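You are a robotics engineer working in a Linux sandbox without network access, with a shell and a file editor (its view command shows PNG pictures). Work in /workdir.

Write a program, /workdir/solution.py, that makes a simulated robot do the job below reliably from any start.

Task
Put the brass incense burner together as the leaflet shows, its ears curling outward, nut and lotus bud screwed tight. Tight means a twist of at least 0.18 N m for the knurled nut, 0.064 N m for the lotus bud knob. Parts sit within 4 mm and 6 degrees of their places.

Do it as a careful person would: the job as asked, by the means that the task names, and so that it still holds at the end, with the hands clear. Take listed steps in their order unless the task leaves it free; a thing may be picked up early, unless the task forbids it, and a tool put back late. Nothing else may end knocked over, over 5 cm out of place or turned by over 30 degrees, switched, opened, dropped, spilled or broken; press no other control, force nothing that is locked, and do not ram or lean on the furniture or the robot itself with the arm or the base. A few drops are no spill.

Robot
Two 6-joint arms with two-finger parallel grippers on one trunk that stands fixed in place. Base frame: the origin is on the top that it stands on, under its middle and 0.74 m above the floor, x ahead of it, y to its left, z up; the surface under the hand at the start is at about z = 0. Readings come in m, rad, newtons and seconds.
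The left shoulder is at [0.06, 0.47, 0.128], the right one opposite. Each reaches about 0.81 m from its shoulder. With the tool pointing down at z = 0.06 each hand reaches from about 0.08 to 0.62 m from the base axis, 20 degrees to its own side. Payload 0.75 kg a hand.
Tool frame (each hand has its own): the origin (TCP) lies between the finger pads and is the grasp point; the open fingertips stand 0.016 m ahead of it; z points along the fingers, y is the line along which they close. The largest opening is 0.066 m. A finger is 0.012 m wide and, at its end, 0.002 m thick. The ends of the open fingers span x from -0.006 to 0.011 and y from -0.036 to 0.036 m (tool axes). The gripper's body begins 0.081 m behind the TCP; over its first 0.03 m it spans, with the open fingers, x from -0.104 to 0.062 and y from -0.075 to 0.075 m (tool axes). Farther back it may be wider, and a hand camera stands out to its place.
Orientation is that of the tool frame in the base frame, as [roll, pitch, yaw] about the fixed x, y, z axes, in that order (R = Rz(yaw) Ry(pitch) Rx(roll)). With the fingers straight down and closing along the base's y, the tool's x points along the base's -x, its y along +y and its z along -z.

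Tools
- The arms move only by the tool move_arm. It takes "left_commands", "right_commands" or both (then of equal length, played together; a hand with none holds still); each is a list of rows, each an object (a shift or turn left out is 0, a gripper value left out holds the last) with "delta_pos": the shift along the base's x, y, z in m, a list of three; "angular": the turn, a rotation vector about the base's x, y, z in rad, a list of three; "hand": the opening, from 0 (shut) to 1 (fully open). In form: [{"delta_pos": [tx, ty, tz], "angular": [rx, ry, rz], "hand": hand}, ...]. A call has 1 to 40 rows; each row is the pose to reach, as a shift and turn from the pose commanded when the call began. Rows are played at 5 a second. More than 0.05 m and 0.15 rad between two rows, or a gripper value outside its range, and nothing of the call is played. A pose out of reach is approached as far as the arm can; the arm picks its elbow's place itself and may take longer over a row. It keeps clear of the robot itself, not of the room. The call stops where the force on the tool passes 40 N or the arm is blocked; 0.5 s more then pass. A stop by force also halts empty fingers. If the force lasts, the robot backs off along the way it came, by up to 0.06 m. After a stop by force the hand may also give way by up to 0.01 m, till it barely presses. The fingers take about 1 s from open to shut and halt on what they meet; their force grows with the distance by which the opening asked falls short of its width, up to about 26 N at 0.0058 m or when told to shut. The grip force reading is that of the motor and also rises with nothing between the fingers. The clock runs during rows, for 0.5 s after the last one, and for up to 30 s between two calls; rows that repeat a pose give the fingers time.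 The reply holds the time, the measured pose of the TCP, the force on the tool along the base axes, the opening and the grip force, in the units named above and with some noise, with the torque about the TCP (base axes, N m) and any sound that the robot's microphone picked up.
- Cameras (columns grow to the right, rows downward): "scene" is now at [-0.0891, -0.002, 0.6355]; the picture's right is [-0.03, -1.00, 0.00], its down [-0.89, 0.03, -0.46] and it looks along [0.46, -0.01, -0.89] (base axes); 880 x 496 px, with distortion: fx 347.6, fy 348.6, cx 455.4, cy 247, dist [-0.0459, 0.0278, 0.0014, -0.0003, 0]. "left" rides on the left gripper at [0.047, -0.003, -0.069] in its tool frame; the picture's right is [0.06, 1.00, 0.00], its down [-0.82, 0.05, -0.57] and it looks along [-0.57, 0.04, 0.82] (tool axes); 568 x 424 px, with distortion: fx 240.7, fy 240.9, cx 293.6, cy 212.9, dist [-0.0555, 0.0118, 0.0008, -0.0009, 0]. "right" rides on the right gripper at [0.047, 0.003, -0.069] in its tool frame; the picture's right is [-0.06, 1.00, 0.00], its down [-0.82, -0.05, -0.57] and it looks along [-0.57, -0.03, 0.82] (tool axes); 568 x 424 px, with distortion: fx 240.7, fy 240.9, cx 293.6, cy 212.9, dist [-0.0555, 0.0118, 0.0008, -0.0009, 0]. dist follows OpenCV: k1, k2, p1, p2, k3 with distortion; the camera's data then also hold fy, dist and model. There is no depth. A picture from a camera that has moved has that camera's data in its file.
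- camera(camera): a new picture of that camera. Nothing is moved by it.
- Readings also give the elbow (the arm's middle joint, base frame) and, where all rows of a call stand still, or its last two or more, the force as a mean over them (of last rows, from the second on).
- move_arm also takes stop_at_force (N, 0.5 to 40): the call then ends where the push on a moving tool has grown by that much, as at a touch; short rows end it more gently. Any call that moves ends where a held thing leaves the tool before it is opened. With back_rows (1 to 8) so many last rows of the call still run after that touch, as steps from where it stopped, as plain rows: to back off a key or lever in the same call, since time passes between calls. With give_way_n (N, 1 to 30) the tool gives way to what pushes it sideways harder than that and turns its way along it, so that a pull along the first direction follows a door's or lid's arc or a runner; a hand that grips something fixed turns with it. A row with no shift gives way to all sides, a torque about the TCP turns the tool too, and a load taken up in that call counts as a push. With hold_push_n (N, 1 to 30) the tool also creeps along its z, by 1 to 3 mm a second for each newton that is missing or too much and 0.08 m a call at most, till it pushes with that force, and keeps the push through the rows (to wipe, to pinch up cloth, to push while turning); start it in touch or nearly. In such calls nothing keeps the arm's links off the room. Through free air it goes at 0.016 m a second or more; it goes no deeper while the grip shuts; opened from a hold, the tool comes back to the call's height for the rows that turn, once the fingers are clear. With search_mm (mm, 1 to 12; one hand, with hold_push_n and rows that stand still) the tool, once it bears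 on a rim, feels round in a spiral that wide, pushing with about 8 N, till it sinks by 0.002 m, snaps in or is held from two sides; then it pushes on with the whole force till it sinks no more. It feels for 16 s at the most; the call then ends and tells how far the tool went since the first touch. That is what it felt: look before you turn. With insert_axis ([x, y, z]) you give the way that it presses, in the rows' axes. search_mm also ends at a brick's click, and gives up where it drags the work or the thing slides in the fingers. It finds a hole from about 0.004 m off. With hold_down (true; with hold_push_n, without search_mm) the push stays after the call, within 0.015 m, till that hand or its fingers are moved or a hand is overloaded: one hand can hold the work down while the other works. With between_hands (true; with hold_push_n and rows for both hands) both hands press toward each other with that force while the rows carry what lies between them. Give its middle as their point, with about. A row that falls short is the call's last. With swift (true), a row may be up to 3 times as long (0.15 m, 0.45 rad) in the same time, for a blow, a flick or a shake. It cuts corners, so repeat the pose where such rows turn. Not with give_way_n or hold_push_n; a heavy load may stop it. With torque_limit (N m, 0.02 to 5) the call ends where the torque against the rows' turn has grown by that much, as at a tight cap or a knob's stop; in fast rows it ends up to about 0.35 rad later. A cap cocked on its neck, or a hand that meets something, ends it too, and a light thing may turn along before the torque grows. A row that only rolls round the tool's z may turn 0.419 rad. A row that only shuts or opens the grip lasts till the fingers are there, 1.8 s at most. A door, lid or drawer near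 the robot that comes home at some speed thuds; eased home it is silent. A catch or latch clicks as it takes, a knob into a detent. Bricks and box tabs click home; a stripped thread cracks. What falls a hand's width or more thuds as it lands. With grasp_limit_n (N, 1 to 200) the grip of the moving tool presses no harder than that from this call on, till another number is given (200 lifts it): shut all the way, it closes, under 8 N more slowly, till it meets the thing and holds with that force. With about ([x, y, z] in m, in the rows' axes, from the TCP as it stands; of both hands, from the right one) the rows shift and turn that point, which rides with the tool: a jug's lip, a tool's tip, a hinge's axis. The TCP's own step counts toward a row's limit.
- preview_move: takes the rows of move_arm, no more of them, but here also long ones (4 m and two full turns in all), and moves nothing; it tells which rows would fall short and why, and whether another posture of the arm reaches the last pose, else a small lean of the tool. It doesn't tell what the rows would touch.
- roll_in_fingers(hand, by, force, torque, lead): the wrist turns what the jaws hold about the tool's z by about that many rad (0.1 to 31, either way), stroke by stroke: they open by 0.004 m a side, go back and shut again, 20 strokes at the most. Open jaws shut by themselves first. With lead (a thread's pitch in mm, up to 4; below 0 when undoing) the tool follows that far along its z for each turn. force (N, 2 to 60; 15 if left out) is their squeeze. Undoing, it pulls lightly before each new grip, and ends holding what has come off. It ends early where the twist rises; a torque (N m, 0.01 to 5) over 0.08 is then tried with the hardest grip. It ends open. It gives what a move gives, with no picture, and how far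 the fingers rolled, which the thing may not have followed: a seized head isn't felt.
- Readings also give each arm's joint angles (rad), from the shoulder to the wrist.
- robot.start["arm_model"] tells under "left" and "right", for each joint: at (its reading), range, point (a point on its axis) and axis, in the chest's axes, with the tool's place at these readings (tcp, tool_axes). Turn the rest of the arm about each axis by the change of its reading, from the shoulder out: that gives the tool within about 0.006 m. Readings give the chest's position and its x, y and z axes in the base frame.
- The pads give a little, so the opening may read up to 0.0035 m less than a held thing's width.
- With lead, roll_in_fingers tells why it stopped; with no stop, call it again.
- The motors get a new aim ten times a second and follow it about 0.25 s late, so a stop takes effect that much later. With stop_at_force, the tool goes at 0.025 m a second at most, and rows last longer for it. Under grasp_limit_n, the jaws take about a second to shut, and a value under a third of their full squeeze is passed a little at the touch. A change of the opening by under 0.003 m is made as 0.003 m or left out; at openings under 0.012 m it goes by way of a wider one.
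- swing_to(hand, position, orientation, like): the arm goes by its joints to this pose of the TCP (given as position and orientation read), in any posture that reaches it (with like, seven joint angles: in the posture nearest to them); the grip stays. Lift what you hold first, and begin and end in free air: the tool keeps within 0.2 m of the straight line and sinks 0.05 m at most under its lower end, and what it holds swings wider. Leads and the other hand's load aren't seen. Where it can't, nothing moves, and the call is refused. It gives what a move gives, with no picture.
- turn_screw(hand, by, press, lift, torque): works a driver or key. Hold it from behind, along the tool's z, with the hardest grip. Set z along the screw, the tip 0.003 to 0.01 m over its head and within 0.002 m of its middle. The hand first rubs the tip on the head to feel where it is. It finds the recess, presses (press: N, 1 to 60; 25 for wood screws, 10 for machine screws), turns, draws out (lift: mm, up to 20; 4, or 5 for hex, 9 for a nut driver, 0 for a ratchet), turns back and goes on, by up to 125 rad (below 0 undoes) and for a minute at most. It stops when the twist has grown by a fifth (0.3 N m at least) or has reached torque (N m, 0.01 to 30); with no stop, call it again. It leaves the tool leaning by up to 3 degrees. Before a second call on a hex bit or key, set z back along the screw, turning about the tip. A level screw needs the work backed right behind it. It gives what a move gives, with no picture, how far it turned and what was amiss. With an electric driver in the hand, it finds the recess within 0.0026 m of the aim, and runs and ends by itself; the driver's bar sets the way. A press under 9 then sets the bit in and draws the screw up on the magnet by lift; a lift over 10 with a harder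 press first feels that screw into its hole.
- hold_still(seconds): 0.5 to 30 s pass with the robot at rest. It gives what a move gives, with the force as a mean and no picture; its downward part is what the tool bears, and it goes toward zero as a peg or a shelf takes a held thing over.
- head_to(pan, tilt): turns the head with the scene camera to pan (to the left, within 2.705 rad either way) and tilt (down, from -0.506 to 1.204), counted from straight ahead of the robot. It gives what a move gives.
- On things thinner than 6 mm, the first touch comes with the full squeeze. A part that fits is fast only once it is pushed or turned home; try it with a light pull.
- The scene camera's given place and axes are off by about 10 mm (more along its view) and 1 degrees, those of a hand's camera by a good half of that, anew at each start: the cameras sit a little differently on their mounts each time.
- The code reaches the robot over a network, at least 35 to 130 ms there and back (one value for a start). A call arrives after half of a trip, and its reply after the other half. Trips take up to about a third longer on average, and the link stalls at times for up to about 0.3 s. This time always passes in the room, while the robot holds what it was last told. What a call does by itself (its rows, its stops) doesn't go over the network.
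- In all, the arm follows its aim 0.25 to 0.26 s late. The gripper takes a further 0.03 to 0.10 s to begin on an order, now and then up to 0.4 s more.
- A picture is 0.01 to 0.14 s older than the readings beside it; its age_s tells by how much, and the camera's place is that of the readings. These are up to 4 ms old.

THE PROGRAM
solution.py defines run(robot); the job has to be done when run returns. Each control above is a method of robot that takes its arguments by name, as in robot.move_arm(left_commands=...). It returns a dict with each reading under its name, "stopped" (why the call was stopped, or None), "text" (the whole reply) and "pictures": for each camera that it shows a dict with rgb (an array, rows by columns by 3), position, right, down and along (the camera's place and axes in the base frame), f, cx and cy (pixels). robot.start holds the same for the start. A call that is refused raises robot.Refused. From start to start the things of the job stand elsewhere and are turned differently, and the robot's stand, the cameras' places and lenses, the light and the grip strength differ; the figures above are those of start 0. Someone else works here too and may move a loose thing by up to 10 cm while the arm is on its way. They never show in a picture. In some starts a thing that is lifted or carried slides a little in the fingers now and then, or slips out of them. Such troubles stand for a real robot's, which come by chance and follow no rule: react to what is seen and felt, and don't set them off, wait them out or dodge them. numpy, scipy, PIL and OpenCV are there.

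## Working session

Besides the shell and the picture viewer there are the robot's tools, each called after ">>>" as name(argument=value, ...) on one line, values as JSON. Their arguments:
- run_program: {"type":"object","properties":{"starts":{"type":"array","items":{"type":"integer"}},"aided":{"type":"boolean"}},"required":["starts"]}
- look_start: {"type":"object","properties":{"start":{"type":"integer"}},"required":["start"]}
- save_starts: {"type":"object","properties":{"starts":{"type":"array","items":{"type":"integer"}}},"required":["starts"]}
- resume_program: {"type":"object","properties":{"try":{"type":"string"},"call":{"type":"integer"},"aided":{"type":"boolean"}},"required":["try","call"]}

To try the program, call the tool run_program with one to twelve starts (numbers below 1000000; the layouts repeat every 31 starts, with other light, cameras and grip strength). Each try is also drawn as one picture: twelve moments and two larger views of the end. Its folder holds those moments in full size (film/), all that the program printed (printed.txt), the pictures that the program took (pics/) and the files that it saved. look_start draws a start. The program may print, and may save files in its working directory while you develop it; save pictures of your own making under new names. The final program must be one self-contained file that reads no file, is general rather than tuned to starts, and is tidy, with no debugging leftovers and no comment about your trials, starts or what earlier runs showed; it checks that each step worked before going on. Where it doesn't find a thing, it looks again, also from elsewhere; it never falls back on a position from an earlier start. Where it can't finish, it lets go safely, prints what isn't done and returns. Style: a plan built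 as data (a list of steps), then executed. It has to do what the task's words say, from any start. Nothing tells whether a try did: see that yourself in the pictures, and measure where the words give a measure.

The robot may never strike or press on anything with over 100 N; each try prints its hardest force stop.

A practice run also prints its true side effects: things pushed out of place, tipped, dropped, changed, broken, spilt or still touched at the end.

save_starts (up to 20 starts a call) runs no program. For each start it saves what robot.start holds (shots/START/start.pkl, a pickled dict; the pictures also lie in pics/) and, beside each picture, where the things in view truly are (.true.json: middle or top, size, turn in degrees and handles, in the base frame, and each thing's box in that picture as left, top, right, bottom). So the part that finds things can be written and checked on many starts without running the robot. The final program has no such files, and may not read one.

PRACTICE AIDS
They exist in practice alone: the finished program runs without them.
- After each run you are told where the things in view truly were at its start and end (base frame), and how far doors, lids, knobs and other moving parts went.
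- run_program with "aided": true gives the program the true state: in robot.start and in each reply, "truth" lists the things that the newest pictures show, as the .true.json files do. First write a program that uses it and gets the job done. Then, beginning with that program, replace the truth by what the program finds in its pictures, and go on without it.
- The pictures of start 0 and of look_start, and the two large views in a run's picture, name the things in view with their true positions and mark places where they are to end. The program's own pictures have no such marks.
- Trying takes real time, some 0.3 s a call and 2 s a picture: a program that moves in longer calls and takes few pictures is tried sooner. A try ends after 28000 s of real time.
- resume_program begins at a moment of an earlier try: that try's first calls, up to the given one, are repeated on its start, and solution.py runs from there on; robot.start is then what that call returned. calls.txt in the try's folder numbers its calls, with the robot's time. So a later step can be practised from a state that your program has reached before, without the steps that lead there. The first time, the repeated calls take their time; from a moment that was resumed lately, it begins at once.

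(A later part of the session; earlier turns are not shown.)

```bash
cd /workdir; cat src/i_plan.py src/j_world.py
```

```text
# ---------------------------------------------------------------- keeping clear, and choosing grips and ways

FINGER_POINTS = np.array([(x, side * y, z) for z, x0, x1, thick in ((15, -3, 9, 3), (-5, -10, 14, 8), (-30, -18, 20, 18), (-58, -27, 28, 28))
                          for x in (x0, x1) for y in (0, thick) for side in (1, -1)]) * MM
FINGER_SIDES = np.tile([[0, 0.5, 0], [0, -0.5, 0]], (len(FINGER_POINTS) // 2, 1))
HAND_POINTS = np.array([(x, y, -81) for x in (-35, 40) for y in (-75, -38, 0, 38, 75)]
                       + [(x, y, -111) for x in (-35, 40) for y in (-75, 75)] + [(0, -75, -81), (0, 75, -81)]
                       + [(x, y, z) for y in (-25, 25) for x, z in ((-70, -85), (-104, -85), (-115, -125), (58, -60), (62, -81),
                                                                   (62, -110), (40, -160), (-60, -160), (30, -210), (-30, -210))]) * MM
ROBOT_COLUMNS = np.array([(0, 0, 0.05, 0.06), *[(x, 0, 0.04, 0.8) for x in (0, -0.05, -0.1)],
                          *[(x, y, radius, top) for y in (-0.47, 0.47)
                            for x, radius, top in ((0.06, 0.112, 0.008), (0.06, 0.075, 0.085), (0.06, 0.05, 0.17), (-0.08, 0.08, 0.05))]])
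SPOTS = np.array([(x, y, 0) for x in np.arange(0.0, 0.5, 0.025) for y in np.arange(-0.45, 0.451, 0.025)])
BACK_OFF = 0.06
HOP_COST = 3.0
ELBOW_ROOM = 0.19
JOINT_STEP = np.array([0.06, 0.06, 0.07, 0.1, 0.1, 0.11])


def columns_of(shape):
    """Upright cylinders (x, y, radius, top) that cover a shape."""
    found = []
    for hull in shape.hulls:
        centre = (hull.min(0) + hull.max(0))[:2] / 2
        found.append((*centre, max(np.linalg.norm(hull[:, :2] - centre, axis=1).max(), 0.012), hull[:, 2].max()))
    kept = []
    for x, y, radius, top in sorted(found, key=lambda column: -column[2] - column[3]):
        if not any(np.hypot(x - a, y - b) + radius < r + 5 * MM and top < t + 3 * MM for a, b, r, t in kept):
            kept.append((x, y, radius, top))
    return np.array(kept)


def clearance(points, columns):
    """For each set of points, its least distance from the columns."""
    least = np.full(points.shape[:-2], np.inf)
    for x, y, radius, top in columns:
        distance = np.maximum(np.hypot(points[..., 0] - x, points[..., 1] - y) - radius, points[..., 2] - top)
        least = np.minimum(least, distance.min(-1))
    return least


def room_at(spots, columns):
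    return clearance(spots[:, None] - UP, columns)


def arm_clearance(arm, postures, opening, columns, touchable=()):
    """How far hand and forearm keep from table and columns; the fingers may go among the touchable ones."""
    links = arm.links(postures)
    hand = place(links[5], HAND_POINTS)
    tips = place(links[5], FINGER_POINTS + FINGER_SIDES * np.asarray(opening)[..., None, None])
    forearm = place(links[3], np.outer([0, -0.07, -0.14, -0.21, -0.28], UP))
    return np.min([clearance(hand, [*columns, *touchable]), hand[..., 2].min(-1) + 3 * MM, clearance(tips, columns) + 4 * MM,
                   3 * tips[..., 2].min(-1) + 8 * MM, clearance(forearm, [*columns, *touchable]) - 0.03], 0)


def tight_cost(room):
    return np.where(room < 6 * MM, np.inf, (np.maximum(0.03 - room, 0) / 0.012) ** 2)


def posture_cost(q):
    margin = np.minimum(q - JOINT_LOW, JOINT_HIGH - q)
    cost = (np.maximum(1 - margin / [0.2, 0.2, 0.6, 0.5, 0.3, 0.4], 0) ** 2).sum(-1) + 0.03 * q[..., 5] ** 2 + 0.15 * q[..., 3] ** 2
    return np.where(margin.min(-1) < 0.04, np.inf, cost)


def backed_off(tools, distance=BACK_OFF):
    """Where the hand waits before it takes a thing, and after it has let go."""
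    return shifted(tools, unit(UP - tools[..., :3, 2]) * distance)


def cheapest(index, costs, size):
    """The least cost for each value of the index."""
    out = np.full(size, np.inf)
    np.minimum.at(out, index, costs)
    return out


@dataclass
class Options:
    """Ways to hold a thing: in which of the poses asked, by which arm and grip, spun to which frame, at what cost."""
    state: np.ndarray
    hold: np.ndarray
    frame: np.ndarray
    cost: np.ndarray


@dataclass
class Move:
    """One carry: who holds the thing how, its frame before and after, and whether that is its goal."""
    arm: Arm
    grip: Grip
    start: np.ndarray
    end: np.ndarray
    final: bool
    cost: float


class Planner:
    """Chooses arm and grip and, where one grip cannot do it all, the places to set a thing down on the way."""

    def __init__(self, arms, thing, columns, burner):
        self.arms, self.thing, self.columns, self.burner = arms, thing, list(columns), list(burner)
        self.grips = thing.kind.grips + ([thing.grip] if thing.grip else [])
        self.holds = [(arm, grip) for arm in arms for grip in self.grips]

    def options(self, frames, lift=0.04, on_burner=False, upright=False):
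        held = np.array([grip.frame for grip in self.grips])
        opening, extra = np.array([(grip.opening, grip.cost) for grip in self.grips]).T
        spun = frames[:, None] @ self.thing.kind.spins
        upward = np.einsum("sni,gij->sngj", spun[..., 2, :3], held[:, :3, :3])
        state, spin, grip = np.nonzero((upward[..., 2] < (-0.99 if upright else -0.5)) & (abs(upward[..., 1]) < 0.25))
        tools, found = spun[state, spin] @ held[grip], []
        obstacles = (self.columns, self.burner) if on_burner else (self.columns + self.burner, [])
        for k, arm in enumerate(self.arms):
            postures = arm.backward(np.array([tools, backed_off(tools, 0.04), shifted(tools, lift * UP)]))
            cost = posture_cost(postures).max(0) + extra[grip]
            ok = np.isfinite(cost)
            cost[ok] += tight_cost(arm_clearance(arm, postures[0, ok], opening[grip[ok]], *obstacles))
            ok = np.isfinite(cost)
            found.append((state[ok], k * len(held) + grip[ok], spun[state[ok], spin[ok]], cost[ok]))
        return Options(*map(np.concatenate, zip(*found)))

    def starts(self):
        """The ways to take the thing from where it is; those near a grip that failed cost more."""
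        thing = self.thing
        if thing.grip:
            hold = (self.arms.index(thing.parent) + 1) * len(self.grips) - 1
            return Options(np.zeros(1, int), np.array([hold]), thing.frame[None], np.zeros(1))
        starts = self.options(thing.frame[None], on_burner=thing.on_burner)
        for k, (hold, frame) in enumerate(zip(starts.hold, starts.frame)):
            arm, grip = self.holds[hold]
            starts.cost[k] += 3 * sum(arm is other and gap(frame @ grip.frame, tool)[1] < 0.3 for other, tool in thing.failed)
        return starts

    def direct_costs(self, goals, lift):
        """For each goal on the burner, the cost of carrying the thing there in one grip."""
        starts, ends = self.starts(), self.options(goals, lift, on_burner=True)
        return cheapest(ends.state, ends.cost + cheapest(starts.hold, starts.cost, len(self.holds))[ends.hold], len(goals))

    def rests(self):
        """Poses on free spots of the table, and what each costs."""
        kind = self.thing.kind
        lies = np.array([pose(rotation=about(2, yaw)) @ rest for rest in kind.rests for yaw in kind.yaws(rest, 8)])
        room = room_at(SPOTS, self.columns + self.burner) - np.linalg.norm(place(lies, kind.shape.corners)[..., :2], axis=2).max()
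        cost = tight_cost(room - 6 * MM) + abs(SPOTS[:, 1]) + 10 * np.maximum(0.08 - room, 0)
        if self.burner:
            cost += 60 * np.maximum(ELBOW_ROOM - np.linalg.norm(SPOTS[:, :2] - self.burner[0][:2], axis=1), 0)
        spots = np.argsort(cost + 4 * abs(SPOTS[:, 1]))[:min(np.isfinite(cost).sum(), 1500 // len(lies))]
        return (pose(SPOTS[spots])[:, None] @ lies).reshape(-1, 4, 4), np.repeat(cost[spots], len(lies))

    def choose(self, goals, costs, **manner):
        """The first move on the cheapest way to one of the goals."""
        starts, ends = self.starts(), self.options(goals, **manner)
        hold, frame, cost = ends.hold, ends.frame, ends.cost + costs[ends.state]
        onward = cheapest(hold, cost, len(self.holds))
        if self.thing.kind.rests and not (starts.cost + onward[starts.hold] < 1.5 * HOP_COST).any():
            frames, spot_costs = self.rests()
            rests = self.options(frames)
            retaken = rests.cost + np.array([np.inf if grip is self.thing.grip else 0 for _, grip in self.holds])[rests.hold]
            for _ in range(3):
                further = cheapest(rests.state, retaken + onward[rests.hold], len(frames)) + spot_costs + HOP_COST
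                via = rests.cost + further[rests.state]
                onward = np.minimum(onward, cheapest(rests.hold, via, len(self.holds)))
            hold, frame, cost = np.r_[hold, rests.hold], np.r_[frame, rests.frame], np.r_[cost, via]
        total = starts.cost + onward[starts.hold]
        if not np.isfinite(total).any():
            raise Trouble(f"no way to bring the {self.thing.name} to its place")
        first = total.argmin()
        last = np.where(hold == starts.hold[first], cost, np.inf).argmin()
        return Move(*self.holds[starts.hold[first]], starts.frame[first], frame[last], last < len(ends.hold), total[first])


def route(arm, goal, opening, columns):
    """True postures that take the arm, and what it holds, to a pose past all columns."""
    def raised(frame, height):
        return np.clip(arm.backward(shifted(frame, max(height - frame[2, 3], 0) * UP)), JOINT_LOW + 0.05, JOINT_HIGH - 0.05)

    start, best = arm.frame, (np.inf, None)
    load = place(arm.load.local, arm.load.shape.corners[::3]) if arm.load else np.zeros((1, 3))
    for height in (0, 0.1, 0.13, 0.16, 0.19, 0.22, 0.26, 0.3, 0.34):
        first, last = raised(start, height), raised(goal, height)
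        middle = (first + last) / 2
        drawn_in = arm.backward(tool_at(arm.shoulder * [1, 1, 0] + [0.28 * np.cos(middle[0]), 0.28 * np.sin(middle[0]), height],
                                        middle[0] - middle[5]))
        for corners in ([first, last], [first, middle + [0, -0.25, 0.3, 0, -0.05, 0], last], [first, drawn_in, last]):
            corners = [arm.posture, *corners, arm.backward(goal)]
            postures = np.concatenate([np.linspace(a, b, int((abs(b - a) / JOINT_STEP).max()) + 2)[1:]
                                       for a, b in zip(corners, corners[1:]) if abs(b - a).max() > 0.005] or [corners[-1:]])
            carried = place(arm.forward(postures), load)
            room = np.min([arm_clearance(arm, postures, opening, columns), clearance(carried, columns), carried[..., 2].min(-1)], 0)
            cost = 0.05 * len(postures) + 3 * height + ((np.maximum(0.03 - room, 0) / 0.012) ** 3).sum()
            if cost < best[0] and (postures > JOINT_LOW - 0.12).all() and (postures < JOINT_HIGH + 0.08).all():
                best = cost, postures
    if best[1] is None:
        raise Trouble(f"the {arm.side} arm finds no way there")
    return best[1]

# ---------------------------------------------------------------- seeing where things are

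LARGE_TO_SMALL = ("foot", "bowl", "stand", "neck", "lid", "cup", "stem", "nut", "bud")
FIT_NOISE = spread(0.25, 0.4)
GOOD_FIT = 0.25


class Lost(Trouble):
    """A thing is not where it was thought to be."""

    def __init__(self, thing):
        super().__init__(f"the {thing.name} is not where it was")
        self.thing = thing


class World:
    """The arms and the things, and the looking that keeps track of them."""

    def __init__(self, robot):
        self.robot, self.belief = robot, Belief()
        self.arms = [Arm(robot, side, self.belief) for side in ARM_BASES]
        self.things = {name: Thing(self.belief, name) for name in (*LARGE_TO_SMALL, "first ear", "second ear")}
        for name, local in zip(("first ear", "second ear"), IN_STAND):
            self.things[name].put(self.things["stand"], local, spread([0.6, 0.6, 0.3], 1.5))
        self.head = robot.start["head pan, tilt"]
        self.scene_mount, self.leaflet = None, np.zeros((0, 4))

    def known(self):
        return [thing for thing in self.things.values() if thing.root.local is not None]

    def columns(self, things):
        return [column for thing in things for column in columns_of(thing.solid)]

    def obstacles(self, *without):
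        """Columns for all that stands on the table: those of everything else, and those of the burner."""
        things = [thing for thing in self.known() if thing not in without and not thing.grip]
        burner = [thing for thing in things if thing.root.name == "foot"]
        loose = [thing for thing in things if thing not in burner]
        return [*ROBOT_COLUMNS, *self.leaflet, *self.columns(loose)], self.columns(burner)

    def planner(self, thing):
        return Planner(self.arms, thing, *self.obstacles(thing))

    def travel(self, arm, goal, opening=None):
        loose, burner = self.obstacles()
        arm.follow(route(arm, goal, opening or arm.width, loose + burner), opening)

    def park(self, arm):
        spot = np.array([0.28, 0.9 * arm.shoulder[1], 0.24])
        if np.linalg.norm(arm.frame[:3, 3] - spot) > 0.05:
            keep = arm.load and shifted(arm.frame, spot - arm.frame[:3, 3])
            self.travel(arm, keep if keep is not None and np.isfinite(posture_cost(arm.backward(keep))) else tool_at(spot, 0))

    # ------------------------------------------------------------ close looks

    def calibrate(self, arm):
        """Finds how the hand's camera sits, from where it sees its own fingers."""
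        view = arm.view("robot")
        fit = Fit(view, FingerOutline(arm.width), arm.frame, spread(6, 0.5)).run()
        if fit.quality > 0.3:
            departure, noise = fit.evidence()
            point = arm.frame[:3, 3]
            self.belief.update(arm.slope(point) - arm.camera.slope(point), departure, noise + spread(0.4, 0.5))
        return fit.quality > 0.3

    def neighbours(self, thing, riders=False):
        near = [other.solid for other in self.known() if other is not thing and not (riders and other.root is thing)
                and (other.grip or np.linalg.norm((other.middle - thing.middle)[:2]) < 0.11)]
        return sum(near[1:], near[0]) if near else None

    def sight_line(self, arm, thing):
        """How all errors show in the thing's pose as this hand's camera sees it."""
        return thing.slope(thing.middle) - arm.camera.slope(thing.middle)

    def fit(self, arm, view, thing, **search):
        loose = thing.own_slope(thing.middle)
        covariance = 1.5 * self.belief.doubt(self.sight_line(arm, thing)) + loose @ thing.freedom @ loose.T + spread(1, 1)
        return Fit(view, thing.shape, thing.frame, covariance, self.neighbours(thing)).run(**search)

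    def learn(self, arm, thing, fit):
        """Takes in a fit; one that surprises means that the thing has moved, or that the fit is wrong."""
        slope = self.sight_line(arm, thing)
        departure, noise = fit.evidence()
        surprise = self.belief.surprise(slope, departure, noise + FIT_NOISE)
        if surprise > 20:
            if fit.quality < GOOD_FIT + 0.1:
                return False
            self.belief.loosen(thing.slot, thing.freedom * min(surprise / 60, 1))
            if not thing.grip:
                arm.unsettle(0.9)
        self.belief.update(slope, departure, noise + FIT_NOISE)
        return True

    def look(self, arm, *things):
        """Fits these things in a new picture of the hand's camera. Returns those that were seen."""
        view, seen = arm.view(), []
        for thing in things:
            view.frame, view.screen = arm.camera.frame, fingers(arm.width).at(arm.frame)
            fit = self.fit(arm, view, thing)
            if fit.quality > GOOD_FIT and fit.count > 25 and self.learn(arm, thing, fit):
                seen.append(thing)
        return seen

    def shows(self, arm, tool, things):
        """How many edge points of these things the hand's camera would see from a pose."""
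        view = View(self.robot.start["pictures"][arm.side], tool @ arm.camera.local)
        screen = fingers(arm.width).at(tool)
        screen = screen + arm.load.shape.at(tool @ arm.load.local) if arm.load else screen
        points = np.concatenate([thing.solid.edges(view.eye, 5 * MM)[0] for thing in things])
        return (view.is_open(view.pixels(points)) * (screen.last_hit(points, unit(view.eye - points)) < 0)).sum()

    def go_to_see(self, point, arms=None):
        """Brings a hand over a point on the table, and returns its arm."""
        tools = np.array([tool_at(point, yaw, pitch) @ pose([-0.03, 0, -0.085])
                          for yaw in np.arange(12) * np.pi / 6 for pitch in (-0.3, 0, 0.3, 0.6)])
        loose, burner = self.obstacles()
        costs = []
        for arm in arms or self.arms:
            postures = arm.backward(tools)
            room = arm_clearance(arm, postures, FULL_OPENING, loose + burner)
            costs.append(posture_cost(postures) + tight_cost(room - 0.015) + 100 * bool(arm.load))
        if not np.isfinite(costs).any():
            raise Trouble("no hand gets there to look")
        k, best = np.unravel_index(np.argmin(costs), np.shape(costs))
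        arm = self.take_turn((arms or self.arms)[k])
        self.travel(arm, tools[best], None if arm.load else FULL_OPENING)
        return arm

    def take_turn(self, arm):
        """Only one arm is over the table at a time."""
        for other in self.arms:
            if other is not arm:
                self.park(other)
        return arm

    def inspect(self, thing):
        """Tells from close by which way a small part lies, and whether it is that part or its look-alike."""
        arm = self.go_to_see(thing.middle)
        view, middle, fits = arm.view(), thing.middle, []
        covariance = 1.5 * self.belief.doubt(self.sight_line(arm, thing)) + spread([5, 5, 1], [1, 1, 25])
        alike = [self.things[name] for name in ("nut", "bud") if thing.name in ("nut", "bud") and not self.things[name].inspected]
        for other in alike or [thing]:
            for rest in other.kind.rests + other.kind.fallen:
                for yaw in other.kind.yaws(rest, 4):
                    frame = pose(rotation=about(2, yaw + heading(thing.frame @ pose(rotation=about(2, np.pi / 2))))) @ rest
                    frame = shifted(frame, (middle - place(frame, other.shape.middle)) * [1, 1, 0])
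                    fit = Fit(view, other.shape, frame, covariance, self.neighbours(thing))
                    fits.append((fit.run(4, np.radians([-30, 0, 30])), other, frame))
        fit, other, frame = max(fits, key=lambda found: found[0].merit)
        if fit.quality < GOOD_FIT:
            raise Lost(thing)
        if other is not thing:
            thing.lay(other.frame, 5, 30)
        frame = turned(frame, fit.departure(fit.frame)[5] * UP, place(frame, other.shape.middle))
        other.lay(frame, 5, 10)
        other.inspected = True
        fit.expected = frame
        self.learn(arm, other, fit)

    # ------------------------------------------------------------ surveys of the table

    def scene_view(self, pan=0.0):
        """A picture of the head's camera, whose place is corrected by the robot's own base plates."""
        if pan:
            self.robot.head_to(pan=self.head[0] + pan, tilt=min(self.head[1], 1.2))
        picture = self.robot.camera(camera="scene")["pictures"]["scene"]
        if pan:
            self.robot.head_to(pan=self.head[0], tilt=min(self.head[1], 1.2))
        frame = camera_pose(picture)
        if self.scene_mount is None:
            others = sum((TURRET.at(base) for base in ARM_BASES.values()), Shape(box(-60, 0, 60, 61, 62)))
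            fit = Fit(View(picture, stuff="robot"), LANDMARKS, np.eye(4), spread([10, 10, 16], 0.9), others).run()
            self.scene_mount = inverse(frame) @ inverse(fit.frame) @ frame
        return View(picture, frame @ self.scene_mount)

    def viewpoints(self):
        for arm in self.arms:
            self.park(arm)
        for pan in (0, 0.5, -0.5):
            yield self.scene_view(pan)
        for x, y in ((0.3, 0.1), (0.3, -0.1), (0.12, 0.2), (0.12, -0.2), (0.35, 0.3), (0.35, -0.3)):
            yield self.go_to_see(np.array([x, y, 0.17])).view()

    def note_leaflet(self, middle, back, half):
        along = np.outer(np.linspace(-half + 0.02, half - 0.02, 9), [-back[1], back[0]])
        self.leaflet = [(*point, radius, top) for behind, radius, top in ((0.035, 0.04, 0.13), (0.09, 0.065, 0.27))
                        for point in middle + behind * back + along]

    def find(self, things):
        """Looks over the table, from one place after another, until these things are found."""
        missing = list(things)
        for view in self.viewpoints():
            survey = Survey(view)
            if survey.leaflet and not len(self.leaflet):
                self.note_leaflet(*survey.leaflet)
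            for thing in self.known():
                if thing.root not in missing and not thing.grip:
                    survey.explain(thing.shape, thing.frame)
            missing = [thing for thing in missing if not self.pick_out(survey, thing)]
            if not missing:
                return
        raise Trouble(f"the {missing[0].name} is not to be seen")

    def pick_out(self, survey, thing):
        riders = [other for other in self.things.values() if other is not thing and other.root is thing]
        if thing.local is None:
            thing.local, first = np.eye(4), True
        else:
            first = False
        shape = sum((other.shape.at(inverse(thing.frame) @ other.frame) for other in riders), thing.shape)
        kind = KINDS["bowl"] if self.things["bowl"] in riders else thing.kind
        rests = thing.kind.rests[:1] if first or riders else thing.kind.rests + thing.kind.fallen
        found = [match for rest in rests for match in survey.candidates(shape, rest, kind.yaws(rest, 16 if kind.round else 48))]
        score, frame = max(found, key=lambda match: match[0], default=(0, None))
        if score < 0.6:
            thing.local = None if first else thing.local
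            return False
        survey.explain(shape, frame)
        if riders and not first and (frame[:3, 0] @ thing.frame[:3, 0]) < 0:
            frame = frame @ HALF_TURN
        thing.lay(frame, 4, 10)
        thing.inspected = len(thing.kind.rests) == len(rests) == 1 or bool(riders)
        return True
```

```bash
cd /workdir; cat src/k_work.py src/l_main.py; cat tools/devrig.py; cat /tmp/t3.py; cat tools/mk.sh tools/log.sh
```

```text
# ---------------------------------------------------------------- doing the work

PECKS = [np.zeros(3)] * 2 + [about(2, 2.4 * k) @ [0.75 * MM * np.sqrt(k), 0, 0] for k in range(1, 16)]


@dataclass
class Step:
    """A part goes on a support: where, how deep it slides in (mm), with what play, and what shows the place."""
    part: str
    support: str = ""
    seats: tuple = ()
    depth: float = 0.0
    play: float = 0.0
    marks: tuple = ()
    torque: float = 0.0

    @property
    def lift(self):
        return (self.depth + 25) * MM


class Work(World):
    """The skills: choosing the site, taking, setting down, fitting and screwing."""

    def begin(self):
        for arm in self.arms:
            self.calibrate(arm)
            self.park(arm)
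            self.calibrate(arm)
        self.find([self.things[name] for name in LARGE_TO_SMALL])

    # ------------------------------------------------------------ where to build

    def ear_costs(self, bowls):
        """For each pose of the bowl, how hard it is to bring the ears from their stand to both sockets."""
        ear = self.things["first ear"]
        planner = Planner(self.arms, ear, self.obstacles(ear)[0], [])
        costs = planner.direct_costs((bowls[:, None] @ np.array(IN_BOWL)).reshape(-1, 4, 4), 0.045)
        return np.minimum(costs, 15).reshape(-1, 2).sum(1)

    def sites(self):
        """Poses for the foot, the present one first, and how hard the work would be at each."""
        foot, bud = self.things["foot"], self.things["bud"]
        loose = self.obstacles(foot)[0]
        spots = SPOTS[(room_at(SPOTS, loose) > 0.078) & (abs(SPOTS[:, 1]) < 0.3)]
        spots = np.r_[foot.frame[None, :3, 3], spots]
        bowls = pose(spots + ON_ROD[2] * UP)[:, None] @ pose(rotation=about(2, np.arange(6) * np.pi / 6))
        costs = self.ear_costs(bowls.reshape(-1, 4, 4)).reshape(len(spots), -1).min(1)
        tops = Planner(self.arms, bud, loose, []).options(pose(spots + 0.18 * UP), 0.03, upright=True)
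        costs += 4 * np.minimum(cheapest(tops.state, tops.cost, len(spots)), 10)
        costs += 100 * np.maximum(0.13 - room_at(spots, [column for column in loose if column[3] > 0.2]), 0)
        for name in ("lid", "cup", "neck", "stand"):
            costs += 30 * np.maximum(0.16 - np.linalg.norm((spots - self.things[name].middle)[:, :2], axis=1), 0)
        costs[1:] += tight_cost(room_at(spots[1:], loose) - 0.066) + 1.5 * HOP_COST + 5 * np.linalg.norm(spots[1:] - spots[0], axis=1)
        return pose(spots, foot.frame[:3, :3]), costs

    def set_out(self, step):
        foot = self.things[step.part]
        sites, costs = self.sites()
        if costs.argmin() or foot.grip:
            self.carry(foot, lambda: (sites[1:], costs[1:]), lambda move: self.set_down(foot, move.end))

    def waiting_places(self, thing):
        """Where a small part may wait: standing if it can, and near the arm that will screw it on."""
        frames, costs = self.planner(thing).rests()
        shoulder = min((arm.shoulder for arm in self.arms), key=lambda at: np.linalg.norm(at - self.things["foot"].middle))
        reach = np.linalg.norm((frames[:, :3, 3] - shoulder)[:, :2], axis=1)
        return frames, costs + 2 * HOP_COST * (frames[:, 2, 2] < 0.9) + 1.5 * HOP_COST * ramp(reach, 0.48, 0.54)

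    def clear_away(self, step):
        """A small part that lies close to the foot is moved off while the hand can still get at it."""
        thing = self.things[step.part]
        if thing.grip or np.linalg.norm((thing.middle - self.things["foot"].middle)[:2]) < ELBOW_ROOM - 0.02:
            self.carry(thing, lambda: self.waiting_places(thing), lambda move: self.set_down(thing, move.end))

    # ------------------------------------------------------------ taking and setting down

    def carry(self, thing, goals, finish, **manner):
        """Brings a thing to one of the goals, by way of the table where it has to change grips."""
        for _ in range(5):
            if not thing.inspected and not thing.grip:
                self.inspect(thing)
            if not thing.grip:
                self.take(thing, self.planner(thing).choose(*goals(), **manner))
            move = self.planner(thing).choose(*goals(), **manner)
            if move.final:
                return finish(move)
            self.set_down(thing, move.end)
        raise Trouble(f"the {thing.name} does not get to its place")

    def see(self, arm, thing):
        if not self.look(arm, thing):
            raise Lost(thing)

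    def take(self, thing, move):
        arm, grip = self.take_turn(move.arm), move.grip
        held = inverse(thing.frame) @ move.start @ grip.frame
        self.travel(arm, backed_off(thing.frame @ held), grip.opening)
        if isinstance(thing.parent, Thing) and not self.look(arm, thing.parent):
            raise Lost(thing.root)
        self.see(arm, thing)
        thing.failed.append((arm, thing.frame @ held))
        for distance in (0.035, 0.018):
            arm.settle(backed_off(thing.frame @ held, distance), 2.5 * MM)
            self.see(arm, thing)
        arm.settle(thing.frame @ held, 1.5 * MM, 0.008)
        self.look(arm, thing)
        if gap(arm.frame, thing.frame @ held)[0] > 2 * MM:
            arm.settle(thing.frame @ held, 1.5 * MM, 0.008)
        arm.open_to(0)
        if not -0.005 < arm.width - grip.width < 0.004 or arm.width < 0.3 * grip.width:
            arm.open_to(grip.opening)
            raise Lost(thing)
        self.attach(arm, thing, grip, held)
        arm.line(shifted(arm.frame, 0.035 * UP), 0.008, free=False)
        arm.unsettle(0.5)
        self.check_load(arm)

    def attach(self, arm, thing, grip, held):
        """The closing fingers centre the thing and square it up; along the pads it stays as it was."""
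        nominal, actual = inverse(held), inverse(arm.frame) @ thing.frame
        local = turned(nominal, turn_vector(actual[:3, :3] @ nominal[:3, :3].T) * [0, 1, 0], np.zeros(3))
        local = shifted(local, (place(actual, held[:3, 3]) - place(local, held[:3, 3])) * [1, 0, 1])
        thing.put(arm, local, spread([1.2, 0.4, 1.2], [1.5, 2, 1.5]))
        thing.grip, arm.load = Grip(inverse(local), arm.width, grip.opening, 0), thing

    def check_load(self, arm, *marks):
        """Makes sure that the thing is still in the hand, and sees how it sits there. Returns the marks seen."""
        thing = arm.load
        if arm.width < thing.grip.width - max(0.25 * thing.grip.width, 1.5 * MM):
            self.detach(arm)
            raise Lost(thing)
        seen = self.look(arm, thing, *marks)
        thing.grip.frame = inverse(thing.local)
        return seen

    def detach(self, arm):
        thing, frame = arm.load, arm.load.frame
        thing.grip = arm.load = None
        thing.lay(frame, 3, 5)

    def lower(self, arm, aim, height, lowest):
        """Lowers the load stride by stride till it is borne or has reached the lowest height. Returns its height."""
        def level():
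            return (arm.frame - aim)[2, 3]
        while height > lowest + 0.1 * MM:
            height = max(height - np.clip(height - 0.005, 0.003, 0.007), lowest)
            arm.line(shifted(aim, height * UP), 0.003, free=False)
            if level() > height + 3 * MM:
                break
        return level()

    def let_go(self, arm):
        opening = arm.load.grip.opening
        arm.ease()
        arm.open_to(min(arm.width + 0.008, opening))
        arm.open_to(opening)
        self.detach(arm)

    def withdraw(self, arm, distance=0.045):
        arm.line(backed_off(arm.frame, distance), 0.01, free=False)
        arm.unsettle(0.7)

    def set_down(self, thing, frame):
        arm = thing.parent
        self.travel(arm, shifted(frame, 0.035 * UP) @ inverse(thing.local))
        self.check_load(arm)
        aim = frame @ inverse(thing.local)
        arm.settle(shifted(aim, 0.016 * UP), 3 * MM)
        self.lower(arm, aim, 0.016, -0.016)
        self.let_go(arm)
        thing.lay(shifted(frame, (thing.frame - frame)[:3, 3] * [1, 1, 0]), 3, 4)
        self.withdraw(arm)
        self.see(arm, thing)
        thing.failed.clear()

    # ------------------------------------------------------------ fitting a part

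    def seats(self, step):
        """The poses that the part may end in, and what speaks against each."""
        support, part = self.things[step.support], self.things[step.part]
        frames = support.frame @ np.array(step.seats)
        if step.part == "bowl":
            return frames, self.ear_costs(frames)
        if part.kind is KINDS["ear"]:
            taken = [min(np.linalg.norm(other.frame[:3, 3] - frame[:3, 3]) for other in self.known() if other is not part) < 0.01
                     for frame in frames]
            near = np.linalg.norm(frames[:, :3, 3] - self.things["stand"].middle, axis=1)
            return frames, np.where(taken, np.inf, 50 * (near.max() - near))
        return frames, np.zeros(len(frames))

    def put_on(self, step):
        thing = self.things[step.part]
        self.carry(thing, lambda: self.seats(step), lambda move: self.fit_in(step, move),
                   lift=step.lift, on_burner=True, upright=bool(step.torque))

    def vantage(self, arm, hover, marks):
        """A pose beside the hovering one from which the load hides the marks least."""
        offsets = [about(2, angle) @ [radius, 0, 0.3 * radius] for radius in (0.03, 0.06, 0.09) for angle in np.arange(8) * np.pi / 4]
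        tools = shifted(hover, np.array([0 * UP, *offsets]))
        loose, burner = self.obstacles()
        postures = arm.backward(tools)
        room = np.minimum(arm_clearance(arm, postures, arm.width, loose + burner),
                          clearance(place(tools @ arm.load.local, arm.load.shape.corners), loose + burner))
        shown = np.array([self.shows(arm, tool, marks) for tool in tools])
        costs = (0.2 * (posture_cost(postures) + tight_cost(room + 0.005)) - 6 * np.sqrt(shown / (shown.max() + 1))
                 + 20 * np.linalg.norm((tools - hover)[:, :3, 3], axis=1))
        return tools[costs.argmin()]

    def fit_in(self, step, move):
        thing, support, arm = self.things[step.part], self.things[step.support], move.arm
        marks, depth = [self.things[name] for name in step.marks], step.depth * MM
        seat = inverse(support.frame) @ move.end

        def aim(height=0.0):
            return shifted(support.frame @ seat, height * UP) @ inverse(thing.local)

        self.travel(arm, self.vantage(arm, aim(step.lift), marks))
        if not set(self.check_load(arm, *marks)) & set(marks):
            raise Lost(support.root)
        arm.settle(aim(depth + 0.015), 2 * MM)
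        self.check_load(arm, *marks)
        probe = min(depth, 0.006)
        for offset in PECKS:
            arm.settle(shifted(aim(depth + 0.005), offset), 0.7 * MM)
            self.check_load(arm, *marks)
            target = shifted(aim(), offset)
            if gap(arm.frame, shifted(target, (depth + 0.005) * UP))[0] > 1.5 * MM:
                arm.settle(shifted(target, (depth + 0.005) * UP), 0.7 * MM)
            height = self.lower(arm, target, depth + 0.005, depth - probe - 0.001)
            if height < depth - 0.55 * probe:
                break
        else:
            raise Trouble(f"the {thing.name} does not go in")
        height = self.lower(arm, target, height, -0.008)
        held = inverse(thing.local)
        if step.torque:
            self.screw(arm, step, seat, held, height)
        else:
            self.let_go(arm)
            thing.put(support, seat, spread([step.play, step.play, 0.3], [0.4, 0.4, 3]))
        self.withdraw(arm)
        self.look(arm, *marks, thing)

    # ------------------------------------------------------------ screwing

    def sweep(self, arm):
        """The wrist angles between which the hand can turn freely where it is."""
        angles = np.arange(-2.7, 2.71, 0.15)
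        postures = arm.posture + np.outer(angles - arm.posture[5], np.eye(6)[5])
        blocked = angles[arm_clearance(arm, postures, 0.04, *self.obstacles()) < 0.008]
        return (max(blocked[blocked < arm.posture[5] - 0.15] + 0.15, default=-2.7),
                min(blocked[blocked > arm.posture[5] + 0.15] - 0.15, default=2.7))

    def bear_down(self, arm, distance):
        arm.line(shifted(arm.frame, -distance * UP), free=False)

    def regrip(self, arm, step, held, angle, squeeze):
        """Lets go of a part on its thread, turns the hand back, looks, and takes the part again."""
        thing, marks = self.things[step.part], [self.things[name] for name in step.marks]
        arm.ease()
        arm.open_to(0.038)
        arm.twist(angle)
        self.belief.loosen(thing.root.slot, spread([1, 1, 0], [0, 0, 5]))
        self.belief.loosen(thing.slot, spread([0, 0, 0.7], 0))
        self.look(arm, *marks, thing)
        tool = thing.frame @ held
        tool = tool @ pose(rotation=about(2, heading(inverse(tool) @ arm.frame)))
        if gap(arm.frame, tool)[0] > 1.2 * MM:
            arm.settle(tool, 1.2 * MM)
        arm.ease()
        arm.open_to(0, grasp_limit_n=squeeze)

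    def screw(self, arm, step, seat, held, height):
        thing, support = self.things[step.part], self.things[step.support]
        self.detach(arm)
        thing.put(support, shifted(seat, height * UP), spread([0.2, 0.2, 1], [0.3, 0.3, 0]))
        low, high = self.sweep(arm)
        for _ in range(14):
            arm.ease()
            self.bear_down(arm, 0.002)
            start = arm.reading[5]
            turned_on = arm.twist(high, pitch=MM, torque_limit=0.1)
            thing.local = shifted(thing.local, -MM * UP * (arm.reading[5] - start) / (2 * np.pi))
            if not turned_on:
                break
            self.regrip(arm, step, held, low, 14)
        self.tighten(arm, step, held, low)

    def tighten(self, arm, step, held, low):
        for _ in range(2):
            self.regrip(arm, step, held, max(low, -0.5), 200)
            self.bear_down(arm, 0.005)
            arm.twist(arm.reading[5] + 0.8, 0.025, torque_limit=1.4 * step.torque)
        arm.ease()
        arm.open_to(0.04)

# ---------------------------------------------------------------- the plan

def above(height, yaws=(0,)):
    return [pose(height * MM * UP, about(2, yaw)) for yaw in yaws]


ON_ROD = 60 * MM * UP
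IN_BOWL = [side @ pose([SOCKET_RADIUS * MM, 0, 18 * MM]) for side in (np.eye(4), HALF_TURN)]
PLAN = [
    (Work.set_out, Step("foot")),
    (Work.clear_away, Step("nut")),
    (Work.clear_away, Step("bud")),
    (Work.put_on, Step("stem", "foot", above(24), 56, 1.5, ("foot",))),
    (Work.put_on, Step("bowl", "foot", above(60, np.arange(12) * np.pi / 12), 20, 0.4, ("foot", "stem"))),
    (Work.put_on, Step("nut", "foot", above(64), 16, 0.3, ("bowl",), torque=0.18)),
    (Work.put_on, Step("first ear", "bowl", IN_BOWL, 21.6, 0.5, ("bowl",))),
    (Work.put_on, Step("second ear", "bowl", IN_BOWL, 21.6, 0.5, ("bowl",))),
    (Work.put_on, Step("neck", "bowl", above(49.6), 6.4, 1.2, ("bowl",))),
    (Work.put_on, Step("cup", "neck", above(6), 22, 1.0, ("neck",))),
    (Work.put_on, Step("lid", "neck", above(10.5), 31.5, 1.2, ("neck", "cup"))),
    (Work.put_on, Step("bud", "lid", above(61.6), 11.4, 0.3, ("lid",), torque=0.064)),
]

# ---- dev only
import pickle as _pk, time as _time, traceback as _tb, copy as _cp
np.set_printoptions(precision=1, suppress=True, linewidth=220)
class Recorder:
    def __init__(s, robot):
        s._r = robot; s.start = robot.start; s.Refused = robot.Refused; s.log = [('start', None, robot.start)]; s.truth = {}; s.notes = []; s.states = {}; s.t = 0
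        s._note(robot.start)
    def _note(s, r):
        s.t = r.get('t', s.t); ears = []
        for o in r.get('truth', []):
            n = o['name'].split()[-1].replace('knob', 'bud')
            if n == 'ear': ears.append(o)
            else: s.truth[n] = o
        if ears: s.truth['ears'] = ears
    def __getattr__(s, name):
        f = getattr(s._r, name)
        def call(**k):
            r = f(**k); s._note(r)
            q = dict(r)
            if q.get('pictures'): q['pictures'] = {c: dict(p, rgb=None, png=cv2.imencode('.jpg', p['rgb'][..., ::-1], [cv2.IMWRITE_JPEG_QUALITY, 97, cv2.IMWRITE_JPEG_SAMPLING_FACTOR, cv2.IMWRITE_JPEG_SAMPLING_FACTOR_444])[1]) for c, p in q['pictures'].items()}
            s.log.append((name, k, q))
            odd = [l for l in r['text'].split('\n') if ':' not in l or l.split(':')[0].strip() in ('heard', 'stopped', 'note')]
            if name != 'camera' and (r.get('stopped') or odd): say('!!', name, r.get('stopped'), odd)
            return r
        return call
    def save(s): _pk.dump(dict(log=s.log, notes=s.notes, states=s.states), open('log.pkl', 'wb'))
REC = None
def say(*a): print('[%d %.0fs]' % (len(REC.log) - 1, REC.t), *a)
def true_of(th):
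    if 'ear' in th.name: return min(REC.truth.get('ears', []), key=lambda o: np.linalg.norm(o['centre'] - th.middle), default=None)
    return REC.truth.get(th.name)
def true_err(th):
    o = true_of(th)
    return '' if o is None else 'err %s tilt %d' % ((th.middle - o['centre']) * 1e3, o['tilt'])
def dump(w):
    ref = lambda p: None if p is None else getattr(p, 'name', None) or p.side
    return _cp.deepcopy(dict(P=w.belief.covariance, leaflet=w.leaflet, scene=w.scene_mount, head=w.head,
        things={n: (ref(t.parent), t.local, t.inspected, t.grip and vars(t.grip)) for n, t in w.things.items()},
        arms=[({k: v for k, v in vars(a).items() if isinstance(v, (np.ndarray, float))}, a.camera.local) for a in w.arms]))
def restore(robot, S):
    w = Work(robot); w.belief.covariance, w.leaflet, w.scene_mount, w.head = S['P'], S['leaflet'], S['scene'], S['head']
    by = {**w.things, **{a.side: a for a in w.arms}, None: None}
    for n, (p, l, i, g) in S['things'].items():
        t = w.things[n]; t.parent, t.local, t.inspected, t.grip = by[p], l, i, g and Grip(**g)
        if g: t.parent.load = t
    for a, (d, c) in zip(w.arms, S['arms']): vars(a).update(d); a.camera.local = c
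    return w
def mark(w, tag): REC.states[tag] = (len(REC.log) - 1, dump(w)); say('== mark', tag)
def _wrap(cls, name, before=None, after=None):
    f = getattr(cls, name)
    def g(self, *a, **k):
        if before: before(self, *a, **k)
        r = f(self, *a, **k)
        if after: after(r, self, *a, **k)
        return r
    setattr(cls, name, g)
def _fit(fit, w, arm, view, th, **k):
    d, N = fit.evidence(); s = w.belief.surprise(w.sight_line(arm, th), d, N + FIT_NOISE)
    REC.notes.append(dict(call=len(REC.log) - 1, name=th.name, cam=view.frame, tool=arm.frame, width=arm.width, expected=fit.expected, frame=fit.frame, q=fit.quality, n=fit.count, s=s, prior=np.linalg.inv(fit.belief),
                          held=bool(th.grip), world={t.name: t.frame for t in w.known()}, grips=[t.name for t in w.known() if t.grip], noise=N, d=d))
    dd = fit.departure(fit.frame)
    say('   fit %s %s q %.2f n %d s %.0f' % (arm.side[0], th.name, fit.quality, fit.count, s), dd[:3] * 1e3, np.degrees(dd[3:]))
def _look(seen, w, arm, *things):
    if REC.truth and things: say('      ', ' | '.join('%s %s' % (t.name, true_err(t)) for t in things))
def trace():
    _wrap(World, 'fit', after=_fit); _wrap(World, 'look', after=_look)
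    _wrap(Work, 'take', before=lambda w, th, m: say('TAKE', th.name, m.arm.side, 'pitch %.0f' % np.degrees(np.arcsin(-(m.start @ m.grip.frame)[2, 0])), 'cost %.1f' % m.cost, 'final' if m.final else 'relay'))
    _wrap(Work, 'attach', before=lambda w, arm, th, g, h: say('  gripped width %.1f' % (arm.width * 1e3), 'off', (inverse(arm.frame) @ th.frame @ h)[:3, 3] * 1e3))
    _wrap(Work, 'set_down', before=lambda w, th, f, *a: say('SET DOWN', th.name, f[:3, 3] * 1e3))
    _wrap(Work, 'fit_in', before=lambda w, st, m: say('FIT IN', st.part))
    _wrap(Work, 'lower', after=lambda r, w, arm, aim, h, lo, *a, **k: say('  lower from %.1f to %.1f: at %.1f' % (h * 1e3, lo * 1e3, r * 1e3), 'side', (arm.frame - aim)[:2, 3] * 1e3, 'F', np.array(arm.reply[arm.side + '_wrist_force'])))
    _wrap(World, 'inspect', after=lambda r, w, th: say('inspected', th.name, true_err(th), 'yaw %.0f' % np.degrees(heading(th.frame @ pose(rotation=about(2, np.pi / 2))) - np.pi / 2), (true_of(th) or {}).get('yaw')))
    _wrap(World, 'find', after=lambda r, w, ths: say('found', ' | '.join('%s %s' % (t.name, true_err(t)) for t in ths)))
    _wrap(World, 'calibrate', after=lambda r, w, a: say('mount', a.side, r, (a.camera.local - a.mount)[:3, 3] * 1e3))
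    _wrap(Arm, 'twist', after=lambda r, a, to, *x, **k: say('  twist', k, r, 'roll %.3f cmd %.3f' % (a.reading[5], a.backward(a.command)[5]), 'z %.1f' % (a.frame[2, 3] * 1e3), 'F', np.array(a.reply[a.side + '_wrist_force']), 'Tz %.2f' % (a.read_tool[:3, 2] @ a.reply[a.side + '_wrist_torque']), 'w %.1f' % (a.width * 1e3)))
    _wrap(Work, 'regrip', after=lambda r, w, a, st, *x: say('  regrip', 'h %.1f' % (w.things[st.part].local[2, 3] * 1e3), 'in hand', (inverse(a.frame) @ w.things[st.part].frame)[:3, 3] * 1e3, 'w %.1f' % (a.width * 1e3), {n: (REC.truth[n]['centre'][2], REC.truth[n]['yaw']) for n in (st.part, *st.marks, 'foot') if n in REC.truth}))
def rig(robot, resume=None):
    global REC
    REC = Recorder(robot); trace()
    if resume:
        import glob
        D = _pk.load(open(glob.glob('/workdir/runs/%s*/log.pkl' % resume[0])[0], 'rb'))
        REC.start = dict(D['log'][0][2], **{k: v for k, v in robot.start.items() if k != 'pictures'}); REC.log[0] = ('start', None, REC.start)
        return restore(REC, D['states'][resume[1]][1])
    return Work(REC)
def run(robot):
    w=rig(robot)
    _wrap(Work,'fit_in',before=lambda w,st,m: mark(w,'in '+st.part))
    _wrap(Work,'tighten',before=lambda w,a,st,*x: mark(w,'tighten '+st.part))
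    try:
        w.begin()
        for act,step in PLAN:
            for attempt in range(3):
                try: mark(w,act.__name__+' '+step.part); getattr(w,act.__name__)(step); break
                except Lost as e:
                    say('LOST',e); 
                    for a in w.arms: a.line(shifted(a.frame,[0,0,.03]))
                    w.find([e.thing])
        for a in w.arms: w.park(a)
        REC.camera(camera='scene')
    except Exception: say(_tb.format_exc()[-600:])
    finally: REC.save()
#!/bin/sh
cd /workdir; cat src/[a-y]_*.py tools/devrig.py $1 > solution.py; python -m py_compile solution.py
#!/bin/sh
# log.sh run from to [grep -v pattern]
awk -v a=$2 -v b=$3 '/^\[[0-9]+ /{n=substr($1,2)+0} n>=a&&n<=b' /workdir/runs/$1*/printed.txt | grep -v "${4:-^$}" | sed 's/  */ /g; s/\[ /[/g' | cut -c1-190
```

```bash
cd /workdir; tools/log.sh 015 380 430; tail -30 runs/015_start0/printed.txt; ls runs/015_start0; ls start0/pics
```

```text
[381 529s] fit r neck q 0.74 n 219 s 1 [-0.2 -0. -0.9] [-0.1 -0.2 -1.7]
[381 529s] fit r cup q 0.56 n 197 s 18 [0.8 0. 2.1] [0.2 -0.1 -0.4]
[381 529s] neck err [-1.7 1.5 0.5] tilt 0 | cup err [-2.1 1.6 1.2] tilt 0
[381 529s] == mark put_on lid
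[381 529s] TAKE lid left pitch 15 cost 0.2 final
[384 537s] fit l lid q 0.61 n 224 s 5 [-3.1 5.3 2.5] [0.3 0.2 5.7]
[384 537s] lid err [-3.3 2.5 -0.4] tilt 0
[388 541s] fit l lid q 0.60 n 239 s 1 [0.2 -0.1 0.3] [0. 0. 3.3]
[388 541s] lid err [-3.2 2.4 -0.4] tilt 0
[390 542s] fit l lid q 0.63 n 259 s 2 [0.2 0. -0.1] [0.1 0.1 3.2]
[390 542s] lid err [-3. 2.3 -0.4] tilt 0
[392 544s] fit l lid q 0.59 n 286 s 2 [0.2 0.4 0.2] [0.1 0.1 3.1]
[392 544s] lid err [-2.9 2.4 -0.4] tilt 0
[393 546s] gripped width 21.3 off [0.8 -0.2 0.5]
[395 547s] fit l lid q 0.60 n 246 s 0 [0.6 -0.2 -0.3] [0.2 -0.3 -0. ]
[395 547s] lid err [-2.1 2.3 1.7] tilt 1
[395 547s] == mark in lid
[395 547s] FIT IN lid
[397 552s] fit l lid q 0.48 n 247 s 0 [-0.1 0. 0. ] [-0. 0. -0.]
[397 552s] fit l neck q 0.70 n 85 s 2 [0.2 0.1 -2.6] [-0.3 0.5 0. ]
[397 552s] fit l cup q 0.53 n 113 s 15 [0.6 1.2 1.6] [-0.9 0.3 0. ]
[397 552s] lid err [-1.8 2. 3.4] tilt 0 | neck err [-2.2 1.2 0.2] tilt 0 | cup err [-2.4 1.7 1.1] tilt 0
[400 556s] fit l lid q 0.54 n 247 s 0 [0. 0. 0.1] [-0.1 -0.2 -0. ]
[400 556s] fit l neck q 0.60 n 71 s 12 [1.5 -0. 0.3] [-2.2 0.8 0. ]
[400 556s] fit l cup q 0.00 n 0 s 0 [0. 0. 0.] [0. 0. 0.]
[400 556s] lid err [-2.3 1.7 3.3] tilt 1 | neck err [-2.2 1.1 0.1] tilt 0 | cup err [-2.4 1.7 1. ] tilt 0
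[403 558s] fit l lid q 0.55 n 247 s 0 [-0. -0. -0.] [0. -0. -0.7]
[403 558s] fit l neck q 0.64 n 76 s 9 [0.4 0.3 0.3] [-1.5 1. 0. ]
[403 558s] fit l cup q 0.00 n 0 s 0 [0. 0. 0.] [0. 0. 0.]
[403 558s] lid err [-3.3 2.3 3.5] tilt 0 | neck err [-2.3 1.2 0. ] tilt 0 | cup err [-2.5 1.7 0.9] tilt 0
[409 565s] lower from 36.5 to 24.5: at 25.4 side [0.9 0.3] F [4.9 -19.9 2.8]
[410 566s] lower from 25.4 to -8.0: at 25.3 side [0.5 -1.1] F [3.9 -13.6 3.1]
[415 572s] fit l neck q 0.75 n 73 s 1 [0.9 -0.1 -1.2] [0.4 0. 0. ]
[415 572s] fit l cup q 0.00 n 0 s 0 [0. 0. 0.] [0. 0. 0.]
[415 572s] fit l lid q 0.62 n 195 s 44 [-0.6 1.4 4. ] [0. -0.3 -0. ]
[415 572s] neck err [-2.2 1.2 0.1] tilt 0 | cup err [-1.5 2.7 0.9] tilt 0 | lid err [-2.8 2.7 2.3] tilt 0
[415 572s] == mark put_on bud
[417 576s] inspected bud err [-2.2 1.5 0.3] tilt 90 yaw -171 -170.0
[417 576s] TAKE bud left pitch -39 cost 7.8 relay
[417 576s] ^^^^^^^^^^^^^^
 File "solution.py", line 1800, in g
 r = f(self, *a, **k)
 File "solution.py", line 1525, in take
 self.travel(arm, backed_off(thing.frame @ held), grip.opening)
 ~~~~~~~~~~~^^^^^^^^^^^^^^^^^^^^^^^^^^^^^^^^^^^^^^^^^^^^^^^^^^^
 File "solution.py", line 1249, in travel
 arm.follow(route(arm, goal, opening or arm.width, loose + burner), opening)
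 ~~~~~^^^^^^^^^^^^^^^^^^^^^^^^^^^^^^^^^^^^^^^^^^^^^^^^^
 File "solution.py", line 1201, in route
 raise Trouble(f"the {arm.side} arm finds no way there")
<run_path>.Trouble: the left arm finds no way there
[400 556s]    fit l lid q 0.54 n 247 s 0 [0.  0.  0.1] [-0.1 -0.2 -0. ]
[400 556s]    fit l neck q 0.60 n 71 s 12 [ 1.5 -0.   0.3] [-2.2  0.8  0. ]
[400 556s]    fit l cup q 0.00 n 0 s 0 [0. 0. 0.] [0. 0. 0.]
[400 556s]        lid err [-2.3  1.7  3.3] tilt 1 | neck err [-2.2  1.1  0.1] tilt 0 | cup err [-2.4  1.7  1. ] tilt 0
[403 558s]    fit l lid q 0.55 n 247 s 0 [-0. -0. -0.] [ 0.  -0.  -0.7]
[403 558s]    fit l neck q 0.64 n 76 s 9 [0.4 0.3 0.3] [-1.5  1.   0. ]
[403 558s]    fit l cup q 0.00 n 0 s 0 [0. 0. 0.] [0. 0. 0.]
[403 558s]        lid err [-3.3  2.3  3.5] tilt 0 | neck err [-2.3  1.2  0. ] tilt 0 | cup err [-2.5  1.7  0.9] tilt 0
[409 565s]   lower from 36.5 to 24.5: at 25.4 side [0.9 0.3] F [  4.9 -19.9   2.8]
[410 566s]   lower from 25.4 to -8.0: at 25.3 side [ 0.5 -1.1] F [  3.9 -13.6   3.1]
[415 572s]    fit l neck q 0.75 n 73 s 1 [ 0.9 -0.1 -1.2] [0.4 0.  0. ]
[415 572s]    fit l cup q 0.00 n 0 s 0 [0. 0. 0.] [0. 0. 0.]
[415 572s]    fit l lid q 0.62 n 195 s 44 [-0.6  1.4  4. ] [ 0.  -0.3 -0. ]
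[415 572s]        neck err [-2.2  1.2  0.1] tilt 0 | cup err [-1.5  2.7  0.9] tilt 0 | lid err [-2.8  2.7  2.3] tilt 0
[415 572s] == mark put_on bud
[417 576s] inspected bud err [-2.2  1.5  0.3] tilt 90 yaw -171 -170.0
[417 576s] TAKE bud left pitch -39 cost 7.8 relay
[417 576s] ^^^^^^^^^^^^^^
  File "solution.py", line 1800, in g
    r = f(self, *a, **k)
  File "solution.py", line 1525, in take
    self.travel(arm, backed_off(thing.frame @ held), grip.opening)
    ~~~~~~~~~~~^^^^^^^^^^^^^^^^^^^^^^^^^^^^^^^^^^^^^^^^^^^^^^^^^^^
  File "solution.py", line 1249, in travel
    arm.follow(route(arm, goal, opening or arm.width, loose + burner), opening)
               ~~~~~^^^^^^^^^^^^^^^^^^^^^^^^^^^^^^^^^^^^^^^^^^^^^^^^^
  File "solution.py", line 1201, in route
    raise Trouble(f"the {arm.side} arm finds no way there")
<run_path>.Trouble: the left arm finds no way there

calls.txt
film
film.png
log.pkl
pics
printed.txt
solution.py
000_left.json
000_left.png
000_right.json
000_right.png
000_scene.json
000_scene.png
```

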